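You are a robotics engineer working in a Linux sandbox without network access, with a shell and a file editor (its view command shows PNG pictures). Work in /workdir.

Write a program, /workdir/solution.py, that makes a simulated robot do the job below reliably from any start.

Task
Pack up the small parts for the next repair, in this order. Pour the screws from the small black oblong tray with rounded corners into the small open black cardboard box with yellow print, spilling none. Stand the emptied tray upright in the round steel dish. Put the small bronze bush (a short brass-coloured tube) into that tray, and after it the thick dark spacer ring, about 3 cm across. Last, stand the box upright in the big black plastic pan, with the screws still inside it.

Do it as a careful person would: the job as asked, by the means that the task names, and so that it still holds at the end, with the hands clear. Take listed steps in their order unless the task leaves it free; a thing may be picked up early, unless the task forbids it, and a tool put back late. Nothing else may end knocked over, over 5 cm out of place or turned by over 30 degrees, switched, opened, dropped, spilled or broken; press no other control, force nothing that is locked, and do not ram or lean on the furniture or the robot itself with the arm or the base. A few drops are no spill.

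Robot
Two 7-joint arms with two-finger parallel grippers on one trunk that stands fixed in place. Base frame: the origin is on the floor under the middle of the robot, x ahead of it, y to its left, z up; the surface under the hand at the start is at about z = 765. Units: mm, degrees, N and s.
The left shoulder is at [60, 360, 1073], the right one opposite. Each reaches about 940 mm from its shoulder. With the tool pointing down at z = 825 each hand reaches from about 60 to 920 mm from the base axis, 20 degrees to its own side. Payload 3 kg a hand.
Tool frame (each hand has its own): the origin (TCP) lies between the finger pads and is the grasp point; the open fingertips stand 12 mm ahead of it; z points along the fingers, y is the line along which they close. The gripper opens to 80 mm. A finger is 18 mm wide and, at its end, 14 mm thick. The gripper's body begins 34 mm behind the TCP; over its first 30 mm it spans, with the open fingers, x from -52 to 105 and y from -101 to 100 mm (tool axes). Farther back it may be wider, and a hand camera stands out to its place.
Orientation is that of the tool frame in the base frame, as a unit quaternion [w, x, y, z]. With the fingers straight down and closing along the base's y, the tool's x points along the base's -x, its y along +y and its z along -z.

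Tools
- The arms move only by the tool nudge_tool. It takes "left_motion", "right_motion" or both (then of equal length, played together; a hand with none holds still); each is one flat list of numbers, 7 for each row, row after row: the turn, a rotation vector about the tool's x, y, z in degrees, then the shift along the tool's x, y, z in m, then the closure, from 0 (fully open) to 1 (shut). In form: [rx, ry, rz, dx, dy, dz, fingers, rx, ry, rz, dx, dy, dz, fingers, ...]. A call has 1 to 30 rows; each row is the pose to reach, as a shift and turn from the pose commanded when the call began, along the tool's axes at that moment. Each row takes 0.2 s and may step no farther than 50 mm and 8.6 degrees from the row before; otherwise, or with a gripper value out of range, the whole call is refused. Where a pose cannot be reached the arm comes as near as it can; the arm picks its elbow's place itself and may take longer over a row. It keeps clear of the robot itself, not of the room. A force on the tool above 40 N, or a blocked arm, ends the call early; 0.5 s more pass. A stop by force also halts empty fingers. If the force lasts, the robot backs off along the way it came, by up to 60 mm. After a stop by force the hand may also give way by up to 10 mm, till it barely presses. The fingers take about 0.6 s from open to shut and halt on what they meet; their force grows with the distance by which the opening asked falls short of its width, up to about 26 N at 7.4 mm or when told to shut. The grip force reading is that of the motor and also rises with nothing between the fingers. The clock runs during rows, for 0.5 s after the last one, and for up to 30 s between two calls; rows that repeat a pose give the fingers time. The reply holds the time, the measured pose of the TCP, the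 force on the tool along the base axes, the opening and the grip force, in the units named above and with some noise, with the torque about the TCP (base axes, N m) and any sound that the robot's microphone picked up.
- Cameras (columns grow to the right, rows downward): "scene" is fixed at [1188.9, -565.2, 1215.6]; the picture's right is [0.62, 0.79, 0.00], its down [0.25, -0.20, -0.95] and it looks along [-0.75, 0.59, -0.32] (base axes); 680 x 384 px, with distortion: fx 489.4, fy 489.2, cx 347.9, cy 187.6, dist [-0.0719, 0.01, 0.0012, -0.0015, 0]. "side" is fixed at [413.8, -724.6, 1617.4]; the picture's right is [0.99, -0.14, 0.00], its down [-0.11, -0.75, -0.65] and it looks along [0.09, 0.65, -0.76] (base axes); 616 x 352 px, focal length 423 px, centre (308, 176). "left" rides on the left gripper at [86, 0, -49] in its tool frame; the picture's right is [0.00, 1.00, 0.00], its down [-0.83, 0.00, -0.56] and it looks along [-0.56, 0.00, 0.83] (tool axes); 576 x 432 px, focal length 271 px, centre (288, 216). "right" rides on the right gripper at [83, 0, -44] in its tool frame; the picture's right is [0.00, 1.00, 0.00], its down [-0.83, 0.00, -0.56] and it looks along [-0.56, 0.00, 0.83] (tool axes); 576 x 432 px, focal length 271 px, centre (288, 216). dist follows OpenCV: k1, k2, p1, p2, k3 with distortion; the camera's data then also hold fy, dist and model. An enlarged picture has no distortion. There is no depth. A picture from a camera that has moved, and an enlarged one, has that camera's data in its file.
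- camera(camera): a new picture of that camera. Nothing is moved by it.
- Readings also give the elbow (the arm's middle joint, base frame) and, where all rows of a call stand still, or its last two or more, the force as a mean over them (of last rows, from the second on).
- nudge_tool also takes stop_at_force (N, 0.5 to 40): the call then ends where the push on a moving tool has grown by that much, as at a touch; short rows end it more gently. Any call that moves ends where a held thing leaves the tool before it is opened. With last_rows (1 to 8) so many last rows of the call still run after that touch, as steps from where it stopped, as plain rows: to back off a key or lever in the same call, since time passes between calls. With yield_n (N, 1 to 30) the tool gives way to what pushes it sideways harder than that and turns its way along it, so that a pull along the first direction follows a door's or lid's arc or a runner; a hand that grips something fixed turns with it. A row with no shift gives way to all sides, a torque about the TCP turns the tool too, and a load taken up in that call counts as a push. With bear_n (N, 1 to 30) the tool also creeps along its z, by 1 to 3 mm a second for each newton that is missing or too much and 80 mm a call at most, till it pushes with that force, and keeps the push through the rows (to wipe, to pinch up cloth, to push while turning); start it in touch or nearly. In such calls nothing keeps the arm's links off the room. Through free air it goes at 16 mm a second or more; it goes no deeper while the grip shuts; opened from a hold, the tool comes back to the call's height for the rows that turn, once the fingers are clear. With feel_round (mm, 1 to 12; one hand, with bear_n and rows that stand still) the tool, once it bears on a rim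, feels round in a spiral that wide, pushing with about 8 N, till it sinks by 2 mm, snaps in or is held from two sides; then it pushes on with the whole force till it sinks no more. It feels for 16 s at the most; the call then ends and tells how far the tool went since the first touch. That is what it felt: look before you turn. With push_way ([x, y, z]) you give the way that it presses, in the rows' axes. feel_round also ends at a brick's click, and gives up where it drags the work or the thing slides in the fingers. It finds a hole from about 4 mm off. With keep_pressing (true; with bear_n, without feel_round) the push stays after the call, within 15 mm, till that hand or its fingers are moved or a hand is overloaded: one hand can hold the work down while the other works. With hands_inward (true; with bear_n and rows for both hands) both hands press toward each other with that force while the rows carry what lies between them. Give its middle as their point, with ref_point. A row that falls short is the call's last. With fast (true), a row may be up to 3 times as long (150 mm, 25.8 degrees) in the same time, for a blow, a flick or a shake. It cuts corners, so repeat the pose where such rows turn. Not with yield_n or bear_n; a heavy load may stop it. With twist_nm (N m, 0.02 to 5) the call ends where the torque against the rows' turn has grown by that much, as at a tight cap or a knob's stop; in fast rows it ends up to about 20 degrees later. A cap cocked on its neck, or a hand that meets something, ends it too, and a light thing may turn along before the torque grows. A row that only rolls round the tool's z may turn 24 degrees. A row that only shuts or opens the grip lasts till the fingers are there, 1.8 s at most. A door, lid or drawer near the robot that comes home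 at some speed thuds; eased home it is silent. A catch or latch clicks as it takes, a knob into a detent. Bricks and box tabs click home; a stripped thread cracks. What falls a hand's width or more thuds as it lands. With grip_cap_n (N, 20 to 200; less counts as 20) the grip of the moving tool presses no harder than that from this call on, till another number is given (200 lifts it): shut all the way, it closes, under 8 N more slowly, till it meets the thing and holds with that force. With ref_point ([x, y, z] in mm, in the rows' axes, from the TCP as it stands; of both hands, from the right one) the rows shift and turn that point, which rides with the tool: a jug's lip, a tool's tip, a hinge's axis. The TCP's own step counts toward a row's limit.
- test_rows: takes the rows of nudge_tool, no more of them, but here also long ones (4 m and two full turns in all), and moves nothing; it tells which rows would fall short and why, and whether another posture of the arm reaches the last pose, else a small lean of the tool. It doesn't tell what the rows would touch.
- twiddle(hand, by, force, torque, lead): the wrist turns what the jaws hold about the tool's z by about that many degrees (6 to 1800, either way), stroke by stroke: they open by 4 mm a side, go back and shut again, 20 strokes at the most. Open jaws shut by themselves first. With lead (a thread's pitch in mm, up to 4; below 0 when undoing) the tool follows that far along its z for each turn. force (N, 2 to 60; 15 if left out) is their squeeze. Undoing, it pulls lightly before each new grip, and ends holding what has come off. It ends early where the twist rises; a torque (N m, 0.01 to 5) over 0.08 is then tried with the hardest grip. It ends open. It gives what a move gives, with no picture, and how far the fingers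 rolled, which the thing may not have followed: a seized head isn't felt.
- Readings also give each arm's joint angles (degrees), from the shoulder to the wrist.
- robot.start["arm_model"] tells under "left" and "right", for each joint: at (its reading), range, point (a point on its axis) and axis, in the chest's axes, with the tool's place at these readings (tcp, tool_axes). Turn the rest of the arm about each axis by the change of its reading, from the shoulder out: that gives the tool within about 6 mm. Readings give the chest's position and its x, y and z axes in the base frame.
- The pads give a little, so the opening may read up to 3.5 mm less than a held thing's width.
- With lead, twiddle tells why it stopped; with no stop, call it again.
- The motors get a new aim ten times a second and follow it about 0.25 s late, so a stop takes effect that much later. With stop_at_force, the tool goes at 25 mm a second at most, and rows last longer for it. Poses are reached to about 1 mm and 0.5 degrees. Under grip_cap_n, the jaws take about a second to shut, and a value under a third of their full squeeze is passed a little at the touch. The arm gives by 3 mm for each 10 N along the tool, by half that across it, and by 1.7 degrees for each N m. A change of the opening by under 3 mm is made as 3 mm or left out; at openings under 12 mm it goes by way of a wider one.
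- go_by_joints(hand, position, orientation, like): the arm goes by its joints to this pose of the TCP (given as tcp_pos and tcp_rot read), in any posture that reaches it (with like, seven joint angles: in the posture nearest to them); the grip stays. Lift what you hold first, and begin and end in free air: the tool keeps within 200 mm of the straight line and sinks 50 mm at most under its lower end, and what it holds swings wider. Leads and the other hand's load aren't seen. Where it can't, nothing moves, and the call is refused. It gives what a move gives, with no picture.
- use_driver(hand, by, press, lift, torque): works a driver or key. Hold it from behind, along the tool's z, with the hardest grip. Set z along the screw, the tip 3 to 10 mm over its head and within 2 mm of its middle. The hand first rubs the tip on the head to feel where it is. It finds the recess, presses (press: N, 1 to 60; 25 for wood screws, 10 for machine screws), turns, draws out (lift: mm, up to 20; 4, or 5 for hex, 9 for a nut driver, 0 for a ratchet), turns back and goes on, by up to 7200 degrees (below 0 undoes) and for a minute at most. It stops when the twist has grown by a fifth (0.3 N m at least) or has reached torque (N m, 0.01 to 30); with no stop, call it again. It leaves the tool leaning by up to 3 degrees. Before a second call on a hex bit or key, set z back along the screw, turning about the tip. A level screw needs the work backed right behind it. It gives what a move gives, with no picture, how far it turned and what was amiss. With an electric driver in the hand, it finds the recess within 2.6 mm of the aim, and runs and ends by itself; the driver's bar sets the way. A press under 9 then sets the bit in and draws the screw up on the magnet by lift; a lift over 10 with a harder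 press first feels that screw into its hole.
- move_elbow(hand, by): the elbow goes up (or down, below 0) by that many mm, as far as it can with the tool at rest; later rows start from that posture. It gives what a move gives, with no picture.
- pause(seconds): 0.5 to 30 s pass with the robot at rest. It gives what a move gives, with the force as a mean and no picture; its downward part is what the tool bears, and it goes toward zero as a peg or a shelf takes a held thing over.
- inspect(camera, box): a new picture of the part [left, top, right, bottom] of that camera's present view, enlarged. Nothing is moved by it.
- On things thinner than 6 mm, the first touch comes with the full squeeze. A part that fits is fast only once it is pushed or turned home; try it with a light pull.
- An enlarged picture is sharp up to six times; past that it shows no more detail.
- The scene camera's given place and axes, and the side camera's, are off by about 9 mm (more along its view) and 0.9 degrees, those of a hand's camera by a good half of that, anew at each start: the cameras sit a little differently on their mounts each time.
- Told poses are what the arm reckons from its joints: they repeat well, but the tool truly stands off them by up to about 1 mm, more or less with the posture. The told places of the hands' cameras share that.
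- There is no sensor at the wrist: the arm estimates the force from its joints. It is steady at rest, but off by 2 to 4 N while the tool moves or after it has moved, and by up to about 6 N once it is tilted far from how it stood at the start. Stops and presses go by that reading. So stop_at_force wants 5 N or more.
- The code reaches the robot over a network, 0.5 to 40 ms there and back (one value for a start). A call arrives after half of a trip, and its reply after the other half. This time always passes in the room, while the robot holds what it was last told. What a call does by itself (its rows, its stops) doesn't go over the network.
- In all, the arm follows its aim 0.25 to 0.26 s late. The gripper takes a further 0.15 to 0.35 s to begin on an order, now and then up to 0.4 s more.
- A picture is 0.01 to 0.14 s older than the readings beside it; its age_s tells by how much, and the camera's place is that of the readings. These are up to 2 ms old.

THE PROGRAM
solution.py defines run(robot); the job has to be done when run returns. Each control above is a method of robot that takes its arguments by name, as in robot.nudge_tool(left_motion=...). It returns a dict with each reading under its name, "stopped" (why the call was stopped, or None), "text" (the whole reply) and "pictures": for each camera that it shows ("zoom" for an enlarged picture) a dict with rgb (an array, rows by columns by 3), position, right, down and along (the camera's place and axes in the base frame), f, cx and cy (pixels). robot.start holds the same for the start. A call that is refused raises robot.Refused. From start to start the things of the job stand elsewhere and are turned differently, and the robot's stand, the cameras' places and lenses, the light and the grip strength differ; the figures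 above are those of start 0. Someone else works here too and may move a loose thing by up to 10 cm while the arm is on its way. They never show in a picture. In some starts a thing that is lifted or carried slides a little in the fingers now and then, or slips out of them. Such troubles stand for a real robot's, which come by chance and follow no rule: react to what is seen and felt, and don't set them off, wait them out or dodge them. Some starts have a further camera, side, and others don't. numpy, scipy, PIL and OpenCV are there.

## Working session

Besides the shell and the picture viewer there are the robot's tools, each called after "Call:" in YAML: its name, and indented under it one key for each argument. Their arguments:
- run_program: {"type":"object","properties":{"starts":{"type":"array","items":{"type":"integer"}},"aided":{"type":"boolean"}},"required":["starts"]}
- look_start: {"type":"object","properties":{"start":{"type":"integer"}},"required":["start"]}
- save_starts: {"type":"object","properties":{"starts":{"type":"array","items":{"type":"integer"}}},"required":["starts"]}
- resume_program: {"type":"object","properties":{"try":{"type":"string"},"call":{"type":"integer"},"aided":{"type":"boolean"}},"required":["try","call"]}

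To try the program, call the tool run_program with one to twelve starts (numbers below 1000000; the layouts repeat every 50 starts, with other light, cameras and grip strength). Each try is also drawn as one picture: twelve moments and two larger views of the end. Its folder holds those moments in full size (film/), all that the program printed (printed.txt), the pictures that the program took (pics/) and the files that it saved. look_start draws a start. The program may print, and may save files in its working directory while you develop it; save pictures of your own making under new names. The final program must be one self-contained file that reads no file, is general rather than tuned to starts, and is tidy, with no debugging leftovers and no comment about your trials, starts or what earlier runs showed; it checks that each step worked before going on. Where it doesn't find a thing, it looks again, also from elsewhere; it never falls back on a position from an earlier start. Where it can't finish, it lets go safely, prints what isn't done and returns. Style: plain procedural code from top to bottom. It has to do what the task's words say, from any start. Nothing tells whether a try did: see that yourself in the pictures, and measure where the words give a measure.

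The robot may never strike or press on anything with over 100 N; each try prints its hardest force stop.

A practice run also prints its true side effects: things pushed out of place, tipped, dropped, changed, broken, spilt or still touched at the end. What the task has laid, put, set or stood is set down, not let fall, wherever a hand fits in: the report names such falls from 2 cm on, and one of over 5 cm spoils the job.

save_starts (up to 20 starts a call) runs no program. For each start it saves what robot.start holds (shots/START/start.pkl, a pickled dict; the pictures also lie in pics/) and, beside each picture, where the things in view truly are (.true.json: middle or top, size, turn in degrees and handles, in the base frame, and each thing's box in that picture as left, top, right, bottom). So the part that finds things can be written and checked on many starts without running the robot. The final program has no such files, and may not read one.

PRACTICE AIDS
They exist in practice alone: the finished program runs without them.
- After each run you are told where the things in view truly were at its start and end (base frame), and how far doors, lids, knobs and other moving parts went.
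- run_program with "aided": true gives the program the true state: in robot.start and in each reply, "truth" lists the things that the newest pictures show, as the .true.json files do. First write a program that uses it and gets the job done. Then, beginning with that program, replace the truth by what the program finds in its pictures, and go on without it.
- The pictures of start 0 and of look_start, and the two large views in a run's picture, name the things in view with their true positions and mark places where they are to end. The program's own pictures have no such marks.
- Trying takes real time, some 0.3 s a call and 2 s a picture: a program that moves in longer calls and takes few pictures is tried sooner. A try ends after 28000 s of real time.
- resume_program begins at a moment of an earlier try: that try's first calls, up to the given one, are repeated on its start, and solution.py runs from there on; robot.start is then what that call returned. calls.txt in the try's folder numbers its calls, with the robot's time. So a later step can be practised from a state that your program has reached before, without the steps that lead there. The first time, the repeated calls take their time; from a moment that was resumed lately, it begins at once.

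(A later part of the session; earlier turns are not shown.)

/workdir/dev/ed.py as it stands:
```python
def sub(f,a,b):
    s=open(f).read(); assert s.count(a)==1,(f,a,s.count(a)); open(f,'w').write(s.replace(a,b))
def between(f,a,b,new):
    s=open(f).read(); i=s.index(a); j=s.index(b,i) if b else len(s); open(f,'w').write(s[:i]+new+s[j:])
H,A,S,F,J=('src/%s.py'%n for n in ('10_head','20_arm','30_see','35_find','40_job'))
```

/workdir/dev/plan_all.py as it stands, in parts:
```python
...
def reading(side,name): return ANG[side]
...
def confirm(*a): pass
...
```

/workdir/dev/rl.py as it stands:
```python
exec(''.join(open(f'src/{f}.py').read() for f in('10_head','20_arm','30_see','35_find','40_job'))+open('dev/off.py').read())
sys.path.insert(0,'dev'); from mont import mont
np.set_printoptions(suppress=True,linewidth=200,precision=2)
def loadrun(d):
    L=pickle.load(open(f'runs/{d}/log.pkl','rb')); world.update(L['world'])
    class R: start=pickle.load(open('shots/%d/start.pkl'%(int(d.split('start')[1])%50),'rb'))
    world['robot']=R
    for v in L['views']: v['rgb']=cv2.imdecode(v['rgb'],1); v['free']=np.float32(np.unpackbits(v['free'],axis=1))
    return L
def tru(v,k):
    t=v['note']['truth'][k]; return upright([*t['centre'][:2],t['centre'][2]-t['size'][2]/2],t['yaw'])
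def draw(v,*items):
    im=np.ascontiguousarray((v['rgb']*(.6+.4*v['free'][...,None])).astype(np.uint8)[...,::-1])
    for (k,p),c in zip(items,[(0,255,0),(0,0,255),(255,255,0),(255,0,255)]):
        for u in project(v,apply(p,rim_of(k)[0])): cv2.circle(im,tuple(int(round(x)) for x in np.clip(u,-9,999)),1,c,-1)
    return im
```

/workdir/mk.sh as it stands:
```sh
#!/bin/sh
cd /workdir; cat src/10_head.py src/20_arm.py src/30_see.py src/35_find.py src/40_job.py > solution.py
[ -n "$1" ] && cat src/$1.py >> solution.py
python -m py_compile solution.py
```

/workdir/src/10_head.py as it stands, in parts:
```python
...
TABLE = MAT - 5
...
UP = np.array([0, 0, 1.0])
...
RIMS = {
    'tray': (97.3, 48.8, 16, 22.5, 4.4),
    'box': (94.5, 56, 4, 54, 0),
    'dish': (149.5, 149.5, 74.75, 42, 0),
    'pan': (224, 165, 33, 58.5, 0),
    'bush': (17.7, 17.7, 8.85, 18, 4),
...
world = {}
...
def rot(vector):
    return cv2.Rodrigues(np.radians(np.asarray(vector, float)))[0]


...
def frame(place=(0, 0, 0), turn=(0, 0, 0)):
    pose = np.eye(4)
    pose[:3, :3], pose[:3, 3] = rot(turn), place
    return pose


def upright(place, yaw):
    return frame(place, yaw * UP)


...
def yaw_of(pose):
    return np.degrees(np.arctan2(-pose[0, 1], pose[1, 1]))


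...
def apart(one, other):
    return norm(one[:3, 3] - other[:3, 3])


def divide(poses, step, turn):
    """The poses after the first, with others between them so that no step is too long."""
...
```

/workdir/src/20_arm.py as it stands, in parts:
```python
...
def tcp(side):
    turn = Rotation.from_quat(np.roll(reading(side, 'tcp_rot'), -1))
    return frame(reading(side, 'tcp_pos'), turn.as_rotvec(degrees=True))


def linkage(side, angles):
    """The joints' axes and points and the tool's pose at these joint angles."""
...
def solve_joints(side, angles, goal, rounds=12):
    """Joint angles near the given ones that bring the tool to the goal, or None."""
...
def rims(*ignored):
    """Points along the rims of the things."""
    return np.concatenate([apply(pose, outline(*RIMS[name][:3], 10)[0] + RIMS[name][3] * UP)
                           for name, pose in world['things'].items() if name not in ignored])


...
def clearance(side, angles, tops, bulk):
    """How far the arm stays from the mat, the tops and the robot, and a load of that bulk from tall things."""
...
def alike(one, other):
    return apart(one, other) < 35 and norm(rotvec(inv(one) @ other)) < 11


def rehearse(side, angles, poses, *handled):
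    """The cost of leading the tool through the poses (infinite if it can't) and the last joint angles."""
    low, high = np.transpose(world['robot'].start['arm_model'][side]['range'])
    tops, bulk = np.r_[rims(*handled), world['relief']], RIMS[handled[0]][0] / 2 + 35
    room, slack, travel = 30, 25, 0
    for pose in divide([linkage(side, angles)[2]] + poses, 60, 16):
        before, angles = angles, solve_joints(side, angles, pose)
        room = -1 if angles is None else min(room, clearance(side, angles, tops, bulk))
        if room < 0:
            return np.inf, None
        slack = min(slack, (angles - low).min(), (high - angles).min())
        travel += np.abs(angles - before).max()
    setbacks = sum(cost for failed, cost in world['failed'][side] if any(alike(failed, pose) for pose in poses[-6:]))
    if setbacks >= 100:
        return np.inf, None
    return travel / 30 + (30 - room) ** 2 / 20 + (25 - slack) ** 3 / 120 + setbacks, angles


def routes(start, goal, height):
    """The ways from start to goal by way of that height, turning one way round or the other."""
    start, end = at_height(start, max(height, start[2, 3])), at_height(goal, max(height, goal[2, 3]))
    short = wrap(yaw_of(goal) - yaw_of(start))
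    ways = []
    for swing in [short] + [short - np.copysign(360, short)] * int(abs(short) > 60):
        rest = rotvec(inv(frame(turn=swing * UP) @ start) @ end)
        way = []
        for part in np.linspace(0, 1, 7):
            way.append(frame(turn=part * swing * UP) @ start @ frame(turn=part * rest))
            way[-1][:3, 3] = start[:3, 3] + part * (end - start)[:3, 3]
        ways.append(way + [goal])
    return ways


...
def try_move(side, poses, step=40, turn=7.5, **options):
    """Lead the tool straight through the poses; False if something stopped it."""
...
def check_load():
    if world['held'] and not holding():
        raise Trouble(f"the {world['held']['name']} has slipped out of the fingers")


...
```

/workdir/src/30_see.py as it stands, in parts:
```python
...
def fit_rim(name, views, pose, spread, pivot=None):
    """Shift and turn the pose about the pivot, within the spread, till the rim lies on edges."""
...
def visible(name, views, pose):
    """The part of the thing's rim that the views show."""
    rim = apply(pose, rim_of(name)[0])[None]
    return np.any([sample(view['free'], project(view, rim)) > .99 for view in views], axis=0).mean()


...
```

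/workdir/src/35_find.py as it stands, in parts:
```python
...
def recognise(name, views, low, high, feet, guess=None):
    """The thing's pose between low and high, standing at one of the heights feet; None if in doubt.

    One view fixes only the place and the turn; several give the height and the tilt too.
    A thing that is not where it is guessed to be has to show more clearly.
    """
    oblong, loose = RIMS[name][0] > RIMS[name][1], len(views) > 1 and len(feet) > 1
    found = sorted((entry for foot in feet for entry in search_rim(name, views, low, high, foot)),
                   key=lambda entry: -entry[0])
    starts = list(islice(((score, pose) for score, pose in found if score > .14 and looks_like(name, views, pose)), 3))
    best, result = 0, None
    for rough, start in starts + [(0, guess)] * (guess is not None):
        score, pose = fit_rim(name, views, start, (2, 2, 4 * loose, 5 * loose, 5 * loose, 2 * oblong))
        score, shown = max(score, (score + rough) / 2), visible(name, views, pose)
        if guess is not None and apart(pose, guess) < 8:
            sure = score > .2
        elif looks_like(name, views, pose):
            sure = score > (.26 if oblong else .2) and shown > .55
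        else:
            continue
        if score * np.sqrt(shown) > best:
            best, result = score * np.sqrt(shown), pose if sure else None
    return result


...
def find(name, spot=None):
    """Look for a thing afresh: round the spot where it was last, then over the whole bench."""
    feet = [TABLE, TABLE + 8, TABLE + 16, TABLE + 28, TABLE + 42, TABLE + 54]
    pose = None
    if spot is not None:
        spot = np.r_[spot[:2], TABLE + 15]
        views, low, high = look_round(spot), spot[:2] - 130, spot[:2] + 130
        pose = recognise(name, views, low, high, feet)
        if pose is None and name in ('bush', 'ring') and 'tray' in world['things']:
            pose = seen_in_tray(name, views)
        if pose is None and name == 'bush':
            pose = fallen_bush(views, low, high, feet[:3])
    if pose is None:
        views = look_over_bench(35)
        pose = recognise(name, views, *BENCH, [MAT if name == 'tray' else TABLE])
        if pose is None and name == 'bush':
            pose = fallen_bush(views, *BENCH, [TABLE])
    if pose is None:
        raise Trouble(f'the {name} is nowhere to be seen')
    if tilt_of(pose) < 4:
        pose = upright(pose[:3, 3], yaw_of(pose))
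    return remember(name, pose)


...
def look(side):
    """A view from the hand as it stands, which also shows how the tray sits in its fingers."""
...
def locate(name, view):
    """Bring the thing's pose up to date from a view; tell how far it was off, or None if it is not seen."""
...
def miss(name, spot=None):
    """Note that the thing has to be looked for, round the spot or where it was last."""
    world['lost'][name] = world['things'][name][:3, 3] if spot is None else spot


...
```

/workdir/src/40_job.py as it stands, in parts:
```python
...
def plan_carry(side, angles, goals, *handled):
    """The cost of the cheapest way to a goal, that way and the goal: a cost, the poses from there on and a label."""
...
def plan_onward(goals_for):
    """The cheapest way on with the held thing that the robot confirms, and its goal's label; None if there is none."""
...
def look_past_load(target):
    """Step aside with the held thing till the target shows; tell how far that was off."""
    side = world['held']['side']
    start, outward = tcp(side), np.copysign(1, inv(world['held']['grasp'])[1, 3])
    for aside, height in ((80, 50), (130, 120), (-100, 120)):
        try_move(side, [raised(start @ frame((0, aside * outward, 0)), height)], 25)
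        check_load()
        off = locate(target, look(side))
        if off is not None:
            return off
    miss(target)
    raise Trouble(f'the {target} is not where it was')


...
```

View /tmp/m.png

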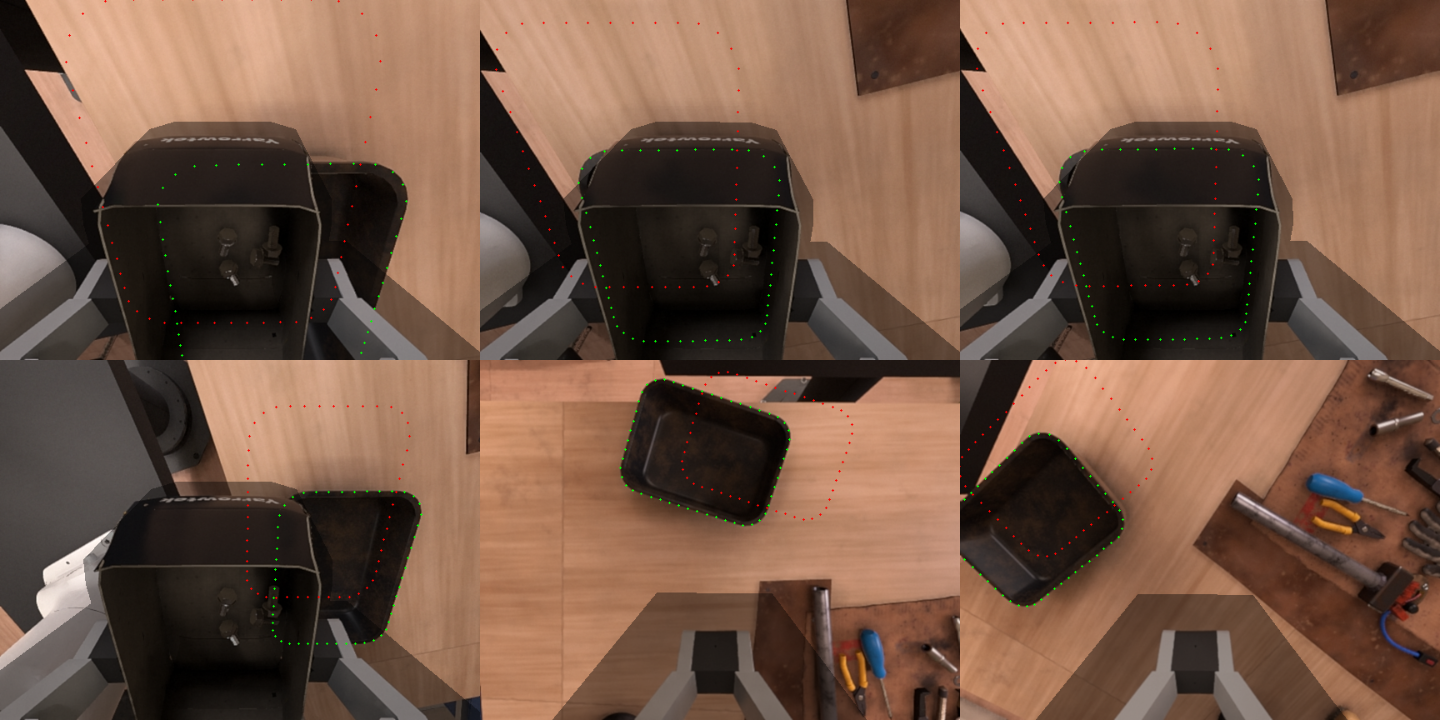

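```bash
cd /workdir && cat > /tmp/e.py <<'E'
exec(open('dev/ed.py').read())
sub(F,"            sure = score > (.26 if oblong else .2) and shown > .55\n","            sure = score > (.26 if oblong else .2) + 1.5 * max(0, .55 - shown)\n")
sub(F,"        pose = upright(pose[:3, 3], yaw_of(pose))\n","        pose = upright((*pose[:2, 3], max(pose[2, 3], TABLE)), yaw_of(pose))\n")
between(J,"    side = world['held']['side']\n    start, outward","    miss(target)","""    side, name = world['held']['side'], world['held']['name']
    start, outward = tcp(side), np.copysign(1, inv(world['held']['grasp'])[1, 3])
    for back, aside, height in ((0, 80, 50), (110, 0, 120), (60, 130, 120), (60, -130, 120)):
        pose = frame(rot(yaw_of(start) * UP) @ (back, aside * outward, height)) @ start
        if rehearse(side, reading(side, 'joint angles'), [pose], name)[0] < np.inf:
            try_move(side, [pose], 25)
            check_load()
            off = locate(target, look(side))
            if off is not None:
                return off
""")
between(A,"def rehearse(","def routes(",'''def rehearse(side, angles, poses, *handled):
    """The cost of leading the tool through the poses (infinite if it can't) and the last joint angles.

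    It grows with the joints' travel and with nearness to things, to the joints' ends, to a
    straight wrist and to poses that have failed before.
    """
    low, high = np.transpose(world['robot'].start['arm_model'][side]['range'])
    tops, bulk = np.r_[rims(*handled), world['relief']], RIMS[handled[0]][0] / 2 + 35
    setbacks = sum(cost for failed, cost in world['failed'][side] if any(alike(failed, pose) for pose in poses[-6:]))
    room, slack, bend, travel = 30, 25, 15, 0
    for pose in divide([linkage(side, angles)[2]] + poses, 60, 16):
        before, angles = angles, solve_joints(side, angles, pose)
        room = -1 if angles is None else min(room, clearance(side, angles, tops, bulk))
        if room < 0 or setbacks >= 100:
            return np.inf, None
        slack, bend = min(slack, (angles - low).min(), (high - angles).min()), min(bend, angles[5])
        travel += np.abs(angles - before).max()
    return travel / 30 + (30 - room) ** 2 / 20 + (25 - slack) ** 3 / 120 + (15 - bend) ** 2 / 10 + setbacks, angles


''')
E
python /tmp/e.py && ./mk.sh dbg && cat dev/plan_all.py; cat /tmp/f.sh
```

```text
exec(open('dev/rl.py').read())
from multiprocessing import Pool
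JIT=int(sys.argv[1]); SEED=int(sys.argv[2]) if len(sys.argv)>2 else 0
LOGS=[]; ANG={}
def reading(side,name): return ANG[side]
def pick(name,p):
    LOGS.append('| %s %s %.0f'%(name,p.get('side','?')[0],p['cost']))
    if p['cost']==np.inf: raise Trouble()
    world['things'][name]=p['pose']; world['held']=dict(side=p['side'],name=name,grasp=p['grasp']); ANG[p['side']]=p['angles']
def put(target,places):
    h=world['held']; c,way,pl=plan_onward(placing(target,places)); LOGS.append('>%s %.0f'%(target,c))
    if way is None: raise Trouble()
    world['held']=None; remember(h['name'],world['things'][target]@pl if target else pl)
def confirm(*a): pass
def shove_bush(): world['things']['bush']=world['things']['tray']@frame((34*np.sign(along_tray('bush')),0,2))
def one(s):
    th=mock(s,JIT,SEED); t=time.time(); LOGS.clear()
    try:
        take_tray(); h=world['held']; side=h['side']
        c,way,lab=plan_onward(pour_goals); a=rehearse(side,ANG[side],way,'tray')[1]
        LOGS.append('pour %.0f s%d'%(c,(lab-90+45)%180-45))
        for q in pouring(th['box'],lab,h['grasp'],np.r_[np.linspace(0,TIPPED,14),np.linspace(TIPPED,35,14)]): a=solve_joints(side,a,q,30)
        ANG[side]=a; stand_tray(); put_bush(); put_ring(); stand_box()
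    except Trouble: LOGS.append('FAIL')
    return '%d '%s+' '.join(LOGS)+' t%.0f'%(time.time()-t)
with Pool(2) as P:
    for r in P.imap(one,range(50)): print(r,flush=True)
awk '{m=0; for(i=2;i<=NF;i++) if($i=="inf"||$i=="FAIL"||($i+0>90 && $(i-2)!="tray")) m=1; if($3=="box") r++; if(gsub(/>None/,">None")>($3=="box")) m=1; if(m) print} END{print r" relocations"}'
```

```bash
cd /workdir && python - <<'E'
s=open('dev/plan_all.py').read()
s=s.replace("def confirm(*a)","def onward(g):\n    h=world['held']; c,way,goal=plan_carry(h['side'],ANG[h['side']],g(h),h['name']); return c,way,goal and goal[2]\ndef plan_onward(g): return onward(g)[1]\ndef confirm(*a)").replace("=plan_onward(","=onward(")
open('dev/plan_all.py','w').write(s)
E
(python dev/plan_all.py 0 > /tmp/plan0.txt 2>&1 &) ; sleep 5; echo started
```

```text
started
```

Call:
run_program:
  starts: [29,30,31,32,33,34,35,36,37,38]
  aided: true

```text
start 29: the program ran to its end; ended at 356 s after 182 calls; force stops 0; side effects: none; picture: runs/020_start29/film.png
truly, at the start (base frame, mm): screw tray middle [900.0, 74.0, 776.0], turned -28.0 degrees; box of wood screws middle [472.0, -186.0, 786.0], turned 85.0 degrees; screw middle [875.0, 92.0, 772.0], turned 76.0 degrees; screw middle [908.0, 80.0, 772.0], turned 146.0 degrees; steel parts dish middle [345.0, 151.0, 781.0], turned -146.0 degrees; bronze bush middle [264.0, -145.0, 769.0], turned -83.0 degrees; spacer ring middle [390.0, 387.0, 766.0], turned -17.0 degrees; drain pan middle [348.0, -439.0, 789.0], turned 21.0 degrees; compressor shaft middle [626.0, 304.0, 878.0], turned to -0.0 degrees (shut 0.0, open 360.0); compressor middle [630.0, 311.0, 820.0], turned -90.0 degrees; hook pick middle [647.0, 169.0, 769.0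], turned -32.0 degrees; socket wrench middle [584.0, 200.0, 768.0], turned 4.0 degrees; wire scrap middle [595.0, 84.0, 766.0], turned -82.0 degrees; cold chisel middle [679.0, 233.0, 770.0], turned 1.0 degrees; 8 mm spanner middle [711.0, 174.0, 767.0], turned 147.0 degrees; extension bar middle [664.0, 44.0, 770.0], turned -164.0 degrees
truly, at the end (base frame, mm): screw tray middle [345.0, 150.0, 785.0], turned 120.0 degrees; box of wood screws middle [370.0, -431.0, 790.0], turned -159.0 degrees; screw middle [356.0, -409.0, 774.0], turned -25.0 degrees; screw middle [397.0, -395.0, 770.0], turned -178.0 degrees; steel parts dish middle [345.0, 151.0, 781.0], turned -146.0 degrees; bronze bush middle [363.0, 121.0, 787.0], turned -72.0 degrees; spacer ring middle [339.0, 158.0, 784.0], turned -47.0 degrees; drain pan middle [348.0, -439.0, 789.0], turned 21.0 degrees
truly, parts that move: compressor shaft turns from 0 (shut) to 360 (open) degrees: -0 at the start, -0 to -0 on the way, -0 at the end; puller left jaw turns from -8 (shut) to 30 (open) degrees: -0 at the start, -0 to -0 on the way, 0 at the end; long nose pliers handle turns from 0 (shut) to 32 (open) degrees: 0 at the start, 0 to 0 on the way, 0 at the end; pulley bearing turns from 0 (shut) to 360 (open) degrees: -0 at the start, -0 to -0 on the way, -0 at the end; puller right jaw turns from -8 (shut) to 30 (open) degrees: -0 at the start, -0 to -0 on the way, -0 at the end; puller tip slides from -50 (shut) to 20 (open) mm: -0 at the start, -0 to -0 on the way, -0 at the end; puller screw turns from 0 (shut) to 360 (open) degrees: -0 at the start, -0 to -0 on the way, -0 at the end; straight circlip pliers handle turns from 0 (shut) to 32 (open) degrees: 0 at the start, 0 to 0 on the way,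 0 at the end
box left 85 ;  STOP stopped in row 4 (left hand): the held thing left the tool; the comman 87.3 box
Trouble: the box has slipped out of the fingers.
 dropped box [473.0, -186.0, 786.0] 0 tcp [ 474. -186.  852.]
box left 85 ; tray left 83 ;  none box 26
bush left 16 ; ring right 14 ; box right 39 ; The job is done.
END (1, 1, 25, 0) (-34, -1, 13, 0) (10, 1, 10, 0) (23, 0, 30, 0)

start 30: the program ran to its end; ended at 300 s after 163 calls; force stops 0; side effects: none; picture: runs/020_start30/film.png
truly, at the start (base frame, mm): screw tray middle [850.0, 74.0, 776.0], turned -28.0 degrees; box of wood screws middle [305.0, -129.0, 786.0], turned -155.0 degrees; steel parts dish middle [360.0, 172.0, 781.0], turned 168.0 degrees; bronze bush middle [274.0, -48.0, 769.0], turned -79.0 degrees; spacer ring middle [423.0, 387.0, 766.0], turned 115.0 degrees; drain pan middle [320.0, -293.0, 789.0], turned 7.0 degrees; compressor shaft middle [576.0, 304.0, 878.0], turned to -0.0 degrees (shut 0.0, open 360.0); screwdriver middle [670.0, -101.0, 778.0], turned 17.0 degrees; compressor middle [580.0, 311.0, 820.0], turned -90.0 degrees; long nose pliers middle [695.0, -141.0, 770.0], turned 14.0 degrees; long nose pliers handle middle [682.0, -128.0, 770.0], turned to 0.0 degrees (shut 0.0, open 32.0); cold chisel middle [629.0, 234.0, 770.0], turned 1.0 degrees; short socket middle [715.0, 211.0, 776.0], turned 5.0 degrees; 8 mm spanner middle [661.0, 174.0, 767.0], turned 147.0 degrees; hook pick middle [597.0, 169.0, 769.0], turned -32.0 degrees; club hammer middle [669.0, -194.0, 780.0], turned 6.0 degrees
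truly, at the end (base frame, mm): screw tray middle [362.0, 170.0, 785.0], turned 120.0 degrees; box of wood screws middle [325.0, -293.0, 790.0], turned -173.0 degrees; screw middle [304.0, -269.0, 770.0], turned 173.0 degrees; screw middle [329.0, -269.0, 770.0], turned 92.0 degrees; screw middle [325.0, -281.0, 770.0], turned 123.0 degrees; screw middle [340.0, -283.0, 770.0], turned -59.0 degrees; steel parts dish middle [360.0, 172.0, 781.0], turned 168.0 degrees; spacer ring middle [357.0, 178.0, 784.0], turned 105.0 degrees; drain pan middle [320.0, -293.0, 789.0], turned 7.0 degrees
truly, parts that move: compressor shaft turns from 0 (shut) to 360 (open) degrees: -0 at the start, -0 to -0 on the way, -0 at the end; long nose pliers handle turns from 0 (shut) to 32 (open) degrees: 0 at the start, 0 to 0 on the way, 0 at the end; puller left jaw turns from -8 (shut) to 30 (open) degrees: -0 at the start, -0 to -0 on the way, 0 at the end; puller tip slides from -50 (shut) to 20 (open) mm: -0 at the start, -0 to -0 on the way, -0 at the end; puller screw turns from 0 (shut) to 360 (open) degrees: -0 at the start, -0 to -0 on the way, -0 at the end; puller right jaw turns from -8 (shut) to 30 (open) degrees: -0 at the start, -0 to -0 on the way, 0 at the end; pulley bearing turns from 0 (shut) to 360 (open) degrees: -0 at the start, -0 to -0 on the way, -0 at the end; straight circlip pliers handle turns from 0 (shut) to 32 (open) degrees: 0 at the start, 0 to 0 on the way, 0 at the end
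box left 145 ; tray left 116 ;  err dish locate [ 4.6 -1.2  0. ] tilt 0 0
bush right 17 ; ring right 17 ;  err tray locate [-3.  -0.1  0. ] tilt 0 0
box left 22 ;  err pan locate [4.8 0.7 0. ] tilt 0 0
 err pan locate [-7.  -0.6  0. ] tilt 0 0
The job is done.
END (-2, 2, 25, 0) (-33, -2, 13, 0) (9, 0, 10, 0) (5, -1, 30, 0)

start 31: the program ran to its end; ended at 312 s after 165 calls; force stops 0; side effects: none; picture: runs/020_start31/film.png
truly, at the start (base frame, mm): screw tray middle [900.0, 74.0, 776.0], turned -28.0 degrees; box of wood screws middle [514.0, -35.0, 786.0], turned 66.0 degrees; screw middle [875.0, 92.0, 772.0], turned 76.0 degrees; screw middle [888.0, 72.0, 772.0], turned -4.0 degrees; screw middle [908.0, 80.0, 772.0], turned 146.0 degrees; steel parts dish middle [311.0, 190.0, 781.0], turned 178.0 degrees; bronze bush middle [432.0, -123.0, 769.0], turned -128.0 degrees; spacer ring middle [320.0, 491.0, 766.0], turned 87.0 degrees; drain pan middle [350.0, -432.0, 789.0], turned -115.0 degrees; compressor shaft middle [626.0, 304.0, 878.0], turned to -0.0 degrees (shut 0.0, open 360.0); screwdriver middle [720.0, -101.0, 778.0], turned 17.0 degrees; long nose pliers middle [745.0, -141.0, 770.0], turned 14.0 degrees; long nose pliers handle middle [732.0, -128.0, 770.0], turned to 0.0 degrees (shut 0.0, open 32.0); compressor middle [630.0, 311.0, 820.0], turned -90.0 degrees; club hammer middle [719.0, -194.0, 780.0], turned 6.0 degrees; deep socket middle [692.0, 5.0, 773.0], turned -129.0 degrees
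truly, at the end (base frame, mm): screw tray middle [313.0, 188.0, 785.0], turned 160.0 degrees; box of wood screws middle [349.0, -436.0, 790.0], turned 51.0 degrees; steel parts dish middle [311.0, 190.0, 781.0], turned 178.0 degrees; bronze bush middle [281.0, 201.0, 787.0], turned -144.0 degrees; spacer ring middle [322.0, 185.0, 784.0], turned -83.0 degrees; drain pan middle [350.0, -432.0, 789.0], turned -115.0 degrees
truly, parts that move: compressor shaft turns from 0 (shut) to 360 (open) degrees: -0 at the start, -0 to -0 on the way, -0 at the end; long nose pliers handle turns from 0 (shut) to 32 (open) degrees: 0 at the start, 0 to 0 on the way, 0 at the end; puller left jaw turns from -8 (shut) to 30 (open) degrees: -0 at the start, -0 to 0.2 on the way, 0.2 at the end; pulley bearing turns from 0 (shut) to 360 (open) degrees: -0 at the start, -0 to -0 on the way, -0 at the end; puller right jaw turns from -8 (shut) to 30 (open) degrees: -0 at the start, -0 to 0.1 on the way, 0.1 at the end; puller tip slides from -50 (shut) to 20 (open) mm: -0 at the start, -0 to -0 on the way, -0 at the end; puller screw turns from 0 (shut) to 360 (open) degrees: -0 at the start, -0 to -0 on the way, -0 at the end
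box right 91 ; tray left 101 ; bush right 14 ; ring left 73 ; box right 80 ; The job is done.
END (-2, 2, 25, 0) (35, -1, 13, 0) (-9, 0, 10, 0) (4, 1, 30, 0)

start 32: the program ran to its end; ended at 304 s after 165 calls; force stops 0; side effects: none; picture: runs/020_start32/film.png
truly, at the start (base frame, mm): screw tray middle [900.0, 74.0, 776.0], turned -28.0 degrees; box of wood screws middle [347.0, -106.0, 786.0], turned -84.0 degrees; screw middle [888.0, 72.0, 772.0], turned -4.0 degrees; screw middle [924.0, 59.0, 772.0], turned 46.0 degrees; steel parts dish middle [348.0, 68.0, 781.0], turned -11.0 degrees; bronze bush middle [380.0, -196.0, 769.0], turned 16.0 degrees; spacer ring middle [396.0, 255.0, 766.0], turned 92.0 degrees; drain pan middle [416.0, -340.0, 789.0], turned 13.0 degrees; compressor shaft middle [626.0, 304.0, 878.0], turned to -0.0 degrees (shut 0.0, open 360.0); socket wrench middle [584.0, 200.0, 768.0], turned 4.0 degrees; screwdriver middle [720.0, -101.0, 778.0], turned 17.0 degrees; compressor middle [630.0, 311.0, 820.0], turned -90.0 degrees; wire scrap middle [595.0, 84.0, 766.0], turned -82.0 degrees; hook pick middle [647.0, 169.0, 769.0], turned -32.0 degrees; long nose pliers middle [745.0, -141.0, 770.0], turned 14.0 degrees; long nose pliers handle middle [732.0, -128.0, 770.0], turned to 0.0 degrees (shut 0.0, open 32.0)
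truly, at the end (base frame, mm): screw tray middle [348.0, 67.0, 785.0], turned 120.0 degrees; box of wood screws middle [414.0, -341.0, 790.0], turned 12.0 degrees; steel parts dish middle [348.0, 68.0, 781.0], turned -11.0 degrees; bronze bush middle [367.0, 38.0, 787.0], turned -49.0 degrees; spacer ring middle [345.0, 75.0, 784.0], turned 102.0 degrees; drain pan middle [416.0, -340.0, 789.0], turned 13.0 degrees
truly, parts that move: compressor shaft turns from 0 (shut) to 360 (open) degrees: -0 at the start, -0 to -0 on the way, -0 at the end; long nose pliers handle turns from 0 (shut) to 32 (open) degrees: 0 at the start, 0 to 0 on the way, 0 at the end; puller left jaw turns from -8 (shut) to 30 (open) degrees: -0 at the start, -0 to -0 on the way, 0 at the end; puller tip slides from -50 (shut) to 20 (open) mm: -0 at the start, -0 to -0 on the way, -0 at the end; pulley bearing turns from 0 (shut) to 360 (open) degrees: -0 at the start, -0 to -0 on the way, -0 at the end; puller right jaw turns from -8 (shut) to 30 (open) degrees: -0 at the start, -0 to -0 on the way, -0 at the end; puller screw turns from 0 (shut) to 360 (open) degrees: -0 at the start, -0 to -0 on the way, -0 at the end; straight circlip pliers handle turns from 0 (shut) to 32 (open) degrees: 0 at the start, 0 to 0 on the way, 0 at the end
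box left 97 ; tray left 94 ; bush left 36 ; ring right 13 ; box right 22 ; The job is done.
END (0, -1, 25, 0) (-35, -2, 13, 0) (8, -1, 10, 0) (-2, -1, 30, 0)

start 33: the program ran to its end; ended at 310 s after 164 calls; force stops 0; side effects: none; picture: runs/020_start33/film.png
truly, at the start (base frame, mm): screw tray middle [850.0, 24.0, 776.0], turned -28.0 degrees; box of wood screws middle [369.0, -111.0, 786.0], turned 138.0 degrees; screw middle [825.0, 42.0, 772.0], turned 76.0 degrees; screw middle [838.0, 22.0, 772.0], turned -4.0 degrees; screw middle [874.0, 9.0, 772.0], turned 46.0 degrees; steel parts dish middle [305.0, 90.0, 781.0], turned 82.0 degrees; bronze bush middle [237.0, -124.0, 769.0], turned -88.0 degrees; spacer ring middle [322.0, 292.0, 766.0], turned 48.0 degrees; drain pan middle [351.0, -345.0, 789.0], turned 39.0 degrees; compressor shaft middle [576.0, 254.0, 878.0], turned to -0.0 degrees (shut 0.0, open 360.0); screwdriver middle [670.0, -151.0, 778.0], turned 17.0 degrees; long nose pliers handle middle [682.0, -178.0, 770.0], turned to 0.0 degrees (shut 0.0, open 32.0); long nose pliers middle [695.0, -191.0, 770.0], turned 14.0 degrees; compressor middle [580.0, 261.0, 820.0], turned -90.0 degrees; deep socket middle [642.0, -45.0, 773.0], turned -129.0 degrees; club hammer middle [669.0, -244.0, 780.0], turned 6.0 degrees
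truly, at the end (base frame, mm): screw tray middle [304.0, 90.0, 785.0], turned -40.0 degrees; box of wood screws middle [350.0, -345.0, 790.0], turned -142.0 degrees; screw middle [369.0, -343.0, 770.0], turned -50.0 degrees; screw middle [342.0, -377.0, 770.0], turned -117.0 degrees; screw middle [357.0, -366.0, 770.0], turned -13.0 degrees; screw middle [355.0, -377.0, 770.0], turned -131.0 degrees; steel parts dish middle [305.0, 90.0, 781.0], turned 82.0 degrees; bronze bush middle [330.0, 68.0, 787.0], turned -52.0 degrees; spacer ring middle [298.0, 99.0, 784.0], turned 78.0 degrees; drain pan middle [351.0, -345.0, 789.0], turned 39.0 degrees
truly, parts that move: compressor shaft turns from 0 (shut) to 360 (open) degrees: -0 at the start, -0 to -0 on the way, -0 at the end; long nose pliers handle turns from 0 (shut) to 32 (open) degrees: 0 at the start, 0 to 0 on the way, 0 at the end; puller left jaw turns from -8 (shut) to 30 (open) degrees: -0 at the start, -0 to -0 on the way, -0 at the end; straight circlip pliers handle turns from 0 (shut) to 32 (open) degrees: 0 at the start, 0 to 0 on the way, 0 at the end; puller tip slides from -50 (shut) to 20 (open) mm: -0 at the start, -0 to -0 on the way, 0 at the end; puller right jaw turns from -8 (shut) to 30 (open) degrees: -0 at the start, -0.1 to -0 on the way, -0.1 at the end; puller screw turns from 0 (shut) to 360 (open) degrees: -0 at the start, -0 to -0 on the way, 0 at the end
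box left 34 ; tray right 32 ; bush left 17 ; ring right 13 ; box left 23 ; The job is done.
END (0, 1, 25, 0) (34, 0, 13, 0) (-10, 3, 10, 0) (-1, 1, 30, 0)

start 34: the program ran to its end; ended at 376 s after 201 calls; force stops 0; side effects: none; picture: runs/020_start34/film.png
truly, at the start (base frame, mm): screw tray middle [850.0, 24.0, 776.0], turned -28.0 degrees; box of wood screws middle [373.0, -181.0, 786.0], turned -175.0 degrees; screw middle [838.0, 22.0, 772.0], turned -4.0 degrees; steel parts dish middle [312.0, 172.0, 781.0], turned -104.0 degrees; bronze bush middle [414.0, -6.0, 769.0], turned 170.0 degrees; spacer ring middle [297.0, 418.0, 766.0], turned -119.0 degrees; drain pan middle [337.0, -443.0, 789.0], turned 61.0 degrees; compressor shaft middle [576.0, 254.0, 878.0], turned to -0.0 degrees (shut 0.0, open 360.0); screwdriver middle [670.0, -151.0, 778.0], turned 17.0 degrees; compressor middle [580.0, 261.0, 820.0], turned -90.0 degrees; long nose pliers middle [695.0, -191.0, 770.0], turned 14.0 degrees; long nose pliers handle middle [682.0, -178.0, 770.0], turned to 0.0 degrees (shut 0.0, open 32.0); club hammer middle [669.0, -244.0, 780.0], turned 6.0 degrees; socket wrench middle [534.0, 150.0, 768.0], turned 4.0 degrees
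truly, at the end (base frame, mm): screw tray middle [310.0, 172.0, 785.0], turned -1.0 degrees; box of wood screws middle [334.0, -444.0, 790.0], turned -134.0 degrees; screw middle [318.0, -438.0, 770.0], turned 150.0 degrees; screw middle [315.0, -460.0, 770.0], turned 153.0 degrees; screw middle [326.0, -425.0, 770.0], turned 132.0 degrees; screw middle [346.0, -472.0, 770.0], turned -124.0 degrees; steel parts dish middle [312.0, 172.0, 781.0], turned -104.0 degrees; bronze bush middle [275.0, 172.0, 787.0], turned 167.0 degrees; spacer ring middle [318.0, 172.0, 784.0], turned 11.0 degrees; drain pan middle [337.0, -443.0, 789.0], turned 61.0 degrees
truly, parts that move: compressor shaft turns from 0 (shut) to 360 (open) degrees: -0 at the start, -0 to -0 on the way, -0 at the end; long nose pliers handle turns from 0 (shut) to 32 (open) degrees: 0 at the start, 0 to 0 on the way, 0 at the end; puller left jaw turns from -8 (shut) to 30 (open) degrees: -0 at the start, -0 to -0 on the way, -0 at the end; straight circlip pliers handle turns from 0 (shut) to 32 (open) degrees: 0 at the start, 0 to 0 on the way, 0 at the end; puller tip slides from -50 (shut) to 20 (open) mm: -0 at the start, -0 to -0 on the way, -0 at the end; puller right jaw turns from -8 (shut) to 30 (open) degrees: -0 at the start, -0.1 to -0 on the way, -0.1 at the end; puller screw turns from 0 (shut) to 360 (open) degrees: -0 at the start, -0 to -0 on the way, -0 at the end
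box left 33 ;  err box locate [-3.2 14.7  0. ] tilt 0 0
 MOVED box [ 19 -67   0] 22.0 80.0 nudge_tool (46, 76)
Trouble: the fingers did not close on the box.
 err box find [-3.4 -4.2  1.3] tilt 0 0
box left 34 ; tray right 32 ; bush right 16 ;  err dish locate [-1.3  3.4  0. ] tilt 0 0
 err dish locate [-0.9  3.3  0. ] tilt 0 0
ring right 16 ;  err dish locate [0.1 3.3 0. ] tilt 0 0
 err dish locate [0.3 3.4 0. ] tilt 0 0
box left 94 ;  REACH left hand would fall short: row 6 (row 6: the arm is stretched; short by 60.0 mm and 319.0 degrees; another posture of the arm reaches the last pose) None
Trouble: there is no way to carry the box on.
box right 98 ; The job is done.
END (0, -2, 25, 0) (-35, -1, 13, 0) (8, 0, 10, 0) (-2, 2, 30, 0)

start 35: the program ran to its end; ended at 269 s after 143 calls; force stops 0; side effects: none; picture: runs/020_start35/film.png
truly, at the start (base frame, mm): screw tray middle [850.0, 24.0, 776.0], turned -28.0 degrees; box of wood screws middle [276.0, -13.0, 786.0], turned -122.0 degrees; screw middle [838.0, 22.0, 772.0], turned -4.0 degrees; screw middle [874.0, 9.0, 772.0], turned 46.0 degrees; steel parts dish middle [365.0, 192.0, 781.0], turned 5.0 degrees; bronze bush middle [325.0, -115.0, 769.0], turned -23.0 degrees; spacer ring middle [330.0, 319.0, 766.0], turned 137.0 degrees; drain pan middle [333.0, -457.0, 789.0], turned 65.0 degrees; compressor shaft middle [576.0, 254.0, 878.0], turned to -0.0 degrees (shut 0.0, open 360.0); compressor middle [580.0, 261.0, 820.0], turned -90.0 degrees; socket wrench middle [534.0, 150.0, 768.0], turned 4.0 degrees; cold chisel middle [629.0, 183.0, 770.0], turned 1.0 degrees; screwdriver middle [670.0, -151.0, 778.0], turned 17.0 degrees; long nose pliers middle [695.0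, -191.0, 770.0], turned 14.0 degrees; long nose pliers handle middle [682.0, -178.0, 770.0], turned to 0.0 degrees (shut 0.0, open 32.0); hook pick middle [597.0, 119.0, 769.0], turned -32.0 degrees
truly, at the end (base frame, mm): screw tray middle [364.0, 191.0, 785.0], turned 0.0 degrees; box of wood screws middle [333.0, -458.0, 790.0], turned -129.0 degrees; screw middle [353.0, -469.0, 770.0], turned -38.0 degrees; screw middle [325.0, -483.0, 770.0], turned 101.0 degrees; screw middle [353.0, -456.0, 770.0], turned 9.0 degrees; screw middle [339.0, -487.0, 770.0], turned 20.0 degrees; steel parts dish middle [365.0, 192.0, 781.0], turned 5.0 degrees; bronze bush middle [399.0, 190.0, 787.0], turned -12.0 degrees; spacer ring middle [355.0, 192.0, 784.0], turned 167.0 degrees; drain pan middle [333.0, -457.0, 789.0], turned 65.0 degrees
truly, parts that move: compressor shaft turns from 0 (shut) to 360 (open) degrees: -0 at the start, -0 to -0 on the way, -0 at the end; long nose pliers handle turns from 0 (shut) to 32 (open) degrees: 0 at the start, 0 to 0 on the way, 0 at the end; puller left jaw turns from -8 (shut) to 30 (open) degrees: -0 at the start, -0.2 to -0 on the way, -0.2 at the end; straight circlip pliers handle turns from 0 (shut) to 32 (open) degrees: 0 at the start, 0 to 0 on the way, 0 at the end; puller tip slides from -50 (shut) to 20 (open) mm: -0 at the start, -0 to -0 on the way, 0 at the end; puller right jaw turns from -8 (shut) to 30 (open) degrees: -0 at the start, -0 to 0.1 on the way, 0.1 at the end; puller screw turns from 0 (shut) to 360 (open) degrees: -0 at the start, -0 to -0 on the way, 0 at the end
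tray right 39 ; bush left 17 ; ring right 23 ; box right 123 ; The job is done.
END (-1, -1, 25, 0) (35, -1, 13, 0) (-9, 1, 10, 0) (-1, 0, 30, 0)

start 36: the program ran to its end; ended at 282 s after 147 calls; force stops 0; side effects: none; picture: runs/020_start36/film.png
truly, at the start (base frame, mm): screw tray middle [900.0, 74.0, 776.0], turned -28.0 degrees; box of wood screws middle [442.0, -128.0, 786.0], turned -65.0 degrees; steel parts dish middle [373.0, 156.0, 781.0], turned 36.0 degrees; bronze bush middle [341.0, -44.0, 769.0], turned 122.0 degrees; spacer ring middle [474.0, 385.0, 766.0], turned 4.0 degrees; drain pan middle [395.0, -352.0, 789.0], turned -53.0 degrees; compressor shaft middle [626.0, 304.0, 878.0], turned to -0.0 degrees (shut 0.0, open 360.0); compressor middle [630.0, 311.0, 820.0], turned -90.0 degrees; screwdriver middle [720.0, -101.0, 778.0], turned 17.0 degrees; long nose pliers middle [745.0, -141.0, 770.0], turned 14.0 degrees; long nose pliers handle middle [732.0, -128.0, 770.0], turned to 0.0 degrees (shut 0.0, open 32.0); club hammer middle [719.0, -194.0, 780.0], turned 6.0 degrees; socket wrench middle [584.0, 200.0, 768.0], turned 4.0 degrees; cold chisel middle [679.0, 233.0, 770.0], turned 1.0 degrees
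truly, at the end (base frame, mm): screw tray middle [374.0, 156.0, 785.0], turned 60.0 degrees; box of wood screws middle [398.0, -356.0, 790.0], turned 127.0 degrees; screw middle [382.0, -374.0, 774.0], turned -20.0 degrees; screw middle [369.0, -356.0, 770.0], turned 70.0 degrees; screw middle [402.0, -389.0, 770.0], turned 167.0 degrees; screw middle [375.0, -366.0, 770.0], turned -147.0 degrees; steel parts dish middle [373.0, 156.0, 781.0], turned 36.0 degrees; bronze bush middle [356.0, 128.0, 787.0], turned 174.0 degrees; spacer ring middle [380.0, 163.0, 784.0], turned -19.0 degrees; drain pan middle [395.0, -352.0, 789.0], turned -53.0 degrees
truly, parts that move: compressor shaft turns from 0 (shut) to 360 (open) degrees: -0 at the start, -0 to -0 on the way, -0 at the end; long nose pliers handle turns from 0 (shut) to 32 (open) degrees: 0 at the start, 0 to 0 on the way, 0 at the end; puller left jaw turns from -8 (shut) to 30 (open) degrees: -0 at the start, -0 to 0.1 on the way, 0.1 at the end; puller tip slides from -50 (shut) to 20 (open) mm: -0 at the start, -0 to -0 on the way, -0 at the end; pulley bearing turns from 0 (shut) to 360 (open) degrees: -0 at the start, -0 to -0 on the way, -0 at the end; puller right jaw turns from -8 (shut) to 30 (open) degrees: -0 at the start, -0 to -0 on the way, -0 at the end; puller screw turns from 0 (shut) to 360 (open) degrees: -0 at the start, -0 to -0 on the way, -0 at the end; straight circlip pliers handle turns from 0 (shut) to 32 (open) degrees: 0 at the start, 0 to 0 on the way, 0 at the end
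tray left 100 ; bush right 14 ; ring left 14 ; box left 25 ; The job is done.
END (1, -1, 25, 0) (-33, 2, 13, 0) (9, -2, 10, 0) (5, 0, 30, 0)

start 37: the program ran to its end; ended at 316 s after 165 calls; force stops 0; side effects: none; picture: runs/020_start37/film.png
truly, at the start (base frame, mm): screw tray middle [850.0, 24.0, 776.0], turned -28.0 degrees; box of wood screws middle [438.0, -161.0, 786.0], turned -86.0 degrees; steel parts dish middle [349.0, 57.0, 781.0], turned 65.0 degrees; bronze bush middle [301.0, -164.0, 769.0], turned 102.0 degrees; spacer ring middle [332.0, 347.0, 766.0], turned 136.0 degrees; drain pan middle [318.0, -410.0, 789.0], turned 70.0 degrees; compressor shaft middle [576.0, 254.0, 878.0], turned to -0.0 degrees (shut 0.0, open 360.0); compressor middle [580.0, 261.0, 820.0], turned -90.0 degrees; cold chisel middle [629.0, 184.0, 770.0], turned 1.0 degrees; hook pick middle [597.0, 119.0, 769.0], turned -32.0 degrees; 8 mm spanner middle [661.0, 124.0, 767.0], turned 147.0 degrees; short socket middle [715.0, 161.0, 776.0], turned 5.0 degrees; socket wrench middle [534.0, 150.0, 768.0], turned 4.0 degrees; wire scrap middle [545.0, 34.0, 766.0], turned -82.0 degrees; circlip middle [752.0, 153.0, 766.0], turned -150.0 degrees; screwdriver middle [670.0, -151.0, 778.0], turned 17.0 degrees
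truly, at the end (base frame, mm): screw tray middle [349.0, 56.0, 785.0], turned -40.0 degrees; box of wood screws middle [316.0, -413.0, 790.0], turned -125.0 degrees; screw middle [334.0, -428.0, 770.0], turned 150.0 degrees; screw middle [327.0, -434.0, 770.0], turned -31.0 degrees; screw middle [322.0, -452.0, 770.0], turned -114.0 degrees; screw middle [337.0, -424.0, 774.0], turned -127.0 degrees; steel parts dish middle [349.0, 57.0, 781.0], turned 65.0 degrees; bronze bush middle [376.0, 35.0, 787.0], turned 107.0 degrees; spacer ring middle [341.0, 64.0, 784.0], turned -173.0 degrees; drain pan middle [318.0, -410.0, 789.0], turned 70.0 degrees
truly, parts that move: compressor shaft turns from 0 (shut) to 360 (open) degrees: -0 at the start, -0 to -0 on the way, -0 at the end; puller left jaw turns from -8 (shut) to 30 (open) degrees: -0 at the start, -1.1 to -0 on the way, -1.1 at the end; straight circlip pliers handle turns from 0 (shut) to 32 (open) degrees: 0 at the start, 0 to 0 on the way, 0 at the end; long nose pliers handle turns from 0 (shut) to 32 (open) degrees: 0 at the start, 0 to 0 on the way, 0 at the end; puller tip slides from -50 (shut) to 20 (open) mm: -0 at the start, -0 to -0 on the way, -0 at the end; puller right jaw turns from -8 (shut) to 30 (open) degrees: -0 at the start, -0.3 to -0 on the way, -0.3 at the end; puller screw turns from 0 (shut) to 360 (open) degrees: -0 at the start, -0 to -0 on the way, -0 at the end; second case latch turns from 0 (shut) to 100 (open) degrees: -0 at the start, -0 to -0 on the way, -0 at the end
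box right 35 ; tray right 32 ; bush left 13 ; ring right 14 ; box left 35 ;  REACH left hand would fall short: row 5, 6, 7, 8, 9 (row 5: joint 7 at its end (1 is at the shoulder); short by 16.0 mm and 81.0 degrees; another posture of the arm reaches the last pose) None
The job is done.
END (-1, 0, 25, 0) (34, 1, 13, 0) (-11, 1, 10, 0) (-4, 1, 30, 0)

start 38: the program ran to its end; ended at 273 s after 143 calls; force stops 0; side effects: none; picture: runs/020_start38/film.png
truly, at the start (base frame, mm): screw tray middle [900.0, 24.0, 776.0], turned -28.0 degrees; box of wood screws middle [507.0, -70.0, 786.0], turned 2.0 degrees; screw middle [888.0, 22.0, 772.0], turned -4.0 degrees; screw middle [924.0, 9.0, 772.0], turned 46.0 degrees; steel parts dish middle [390.0, 139.0, 781.0], turned -95.0 degrees; bronze bush middle [318.0, -21.0, 769.0], turned -103.0 degrees; spacer ring middle [268.0, 156.0, 766.0], turned 96.0 degrees; drain pan middle [359.0, -479.0, 789.0], turned 8.0 degrees; compressor shaft middle [626.0, 254.0, 878.0], turned to -0.0 degrees (shut 0.0, open 360.0); compressor middle [630.0, 261.0, 820.0], turned -90.0 degrees; screwdriver middle [720.0, -151.0, 778.0], turned 17.0 degrees; cold chisel middle [679.0, 183.0, 770.0], turned 1.0 degrees; socket wrench middle [584.0, 150.0, 768.0], turned 4.0 degrees; hook pick middle [647.0, 119.0, 769.0], turned -32.0 degrees; 8 mm spanner middle [711.0, 124.0, 767.0], turned 147.0 degrees; long nose pliers handle middle [732.0, -178.0, 770.0], turned to 0.0 degrees (shut 0.0, open 32.0)
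truly, at the end (base frame, mm): screw tray middle [391.0, 137.0, 785.0], turned 120.0 degrees; box of wood screws middle [358.0, -478.0, 790.0], turned 8.0 degrees; screw middle [354.0, -455.0, 770.0], turned 70.0 degrees; screw middle [338.0, -470.0, 770.0], turned 22.0 degrees; screw middle [366.0, -453.0, 770.0], turned 44.0 degrees; steel parts dish middle [390.0, 139.0, 781.0], turned -95.0 degrees; bronze bush middle [409.0, 108.0, 787.0], turned -117.0 degrees; spacer ring middle [385.0, 144.0, 784.0], turned 106.0 degrees; drain pan middle [359.0, -479.0, 789.0], turned 8.0 degrees
truly, parts that move: compressor shaft turns from 0 (shut) to 360 (open) degrees: -0 at the start, -0 to -0 on the way, -0 at the end; long nose pliers handle turns from 0 (shut) to 32 (open) degrees: 0 at the start, 0 to 0 on the way, 0 at the end; puller tip slides from -50 (shut) to 20 (open) mm: -0 at the start, -0 to -0 on the way, -0 at the end; puller right jaw turns from -8 (shut) to 30 (open) degrees: -0 at the start, -0 to -0 on the way, -0 at the end; puller left jaw turns from -8 (shut) to 30 (open) degrees: -0 at the start, -0 to -0 on the way, -0 at the end; puller screw turns from 0 (shut) to 360 (open) degrees: -0 at the start, -0 to -0 on the way, -0 at the end; straight circlip pliers handle turns from 0 (shut) to 32 (open) degrees: 0 at the start, 0 to 0 on the way, 0 at the end; second case latch turns from 0 (shut) to 100 (open) degrees: -0 at the start, -0 to -0 on the way, -0 at the end
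tray left 60 ; bush left 13 ; ring right 13 ; box right 26 ; The job is done.
END (2, 1, 25, 0) (-34, -1, 13, 0) (9, 2, 10, 0) (-1, 1, 30, 0)
```

```bash
cd /workdir; sh /tmp/f.sh < /tmp/plan0.txt | cut -c1-200; wc -l /tmp/plan0.txt; cat > /tmp/d12.py <<'E'
exec(open('dev/rl.py').read())
ims=[]
for d in sorted(glob.glob('runs/0[12][890]_start*')):
    L=loadrun(d[5:]); V=L['views']; out=[]
    for i,v in enumerate(V):
        if v['note']['held'] and v['note'].get('asks')==['box']:
            T=tru(v,'box'); f,q=fit_rim('box',[v],T,(2,2,0,0,0,2)); out.append('%d %s %.2f v%.2f e%.0f'%(i,v['note']['by'][-2][:5],f,visible('box',[v],T),apart(q,T)))
            if d.endswith('0_start29'): ims.append(draw(v,('box',T),('box',v['note']['things']['box'])))
    if d[5:8]=='020': print(d[9:],out)
cv2.imwrite('/tmp/m.png',np.hstack(ims))
E
python /tmp/d12.py
```

```text
0 | tray l 271 pour 146 s0 >dish 8 | bush r 13 >tray 4 | ring r 13 >tray 4 | box l 24 >pan 14 t24
2 | box l 150 >None 149 | tray l 148 pour 96 s0 >dish 8 | bush r 18 >tray 15 | ring r 12 >tray 3 | box l 24 >pan 15 t20
8 | box l 97 >None 97 | tray l 95 pour 60 s0 >dish 7 | bush r 15 >tray 14 | ring l 15 >tray 14 | box l 34 >pan 33 t367
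13 | box r 238 >None 237 | tray l 235 pour 125 s0 >dish 8 | bush r 14 >tray 4 | ring r 18 >tray 7 | box l 22 >pan 13 t159
16 | tray l 233 pour 126 s-12 >dish 8 | bush r 16 >tray 5 | ring r 39 >tray 4 | box l 24 >pan 23 t54
23 | box l 209 >None 208 | tray l 207 pour 114 s0 >dish 8 | bush r 13 >tray 4 | ring l 16 >tray 14 | box l 22 >pan 13 t34
30 | box l 143 >None 117 | tray l 116 pour 64 s0 >dish 8 | bush l 18 >tray 17 | ring r 15 >tray 5 | box l 22 >pan 13 t19
15 relocations
31 /tmp/plan0.txtTraceback (most recent call last):
  File "/tmp/d12.py", line 4, in <module>
    L=loadrun(d[5:]); V=L['views']; out=[]
  File "<string>", line 5, in loadrun
TypeError: list indices must be integers or slices, not str
```

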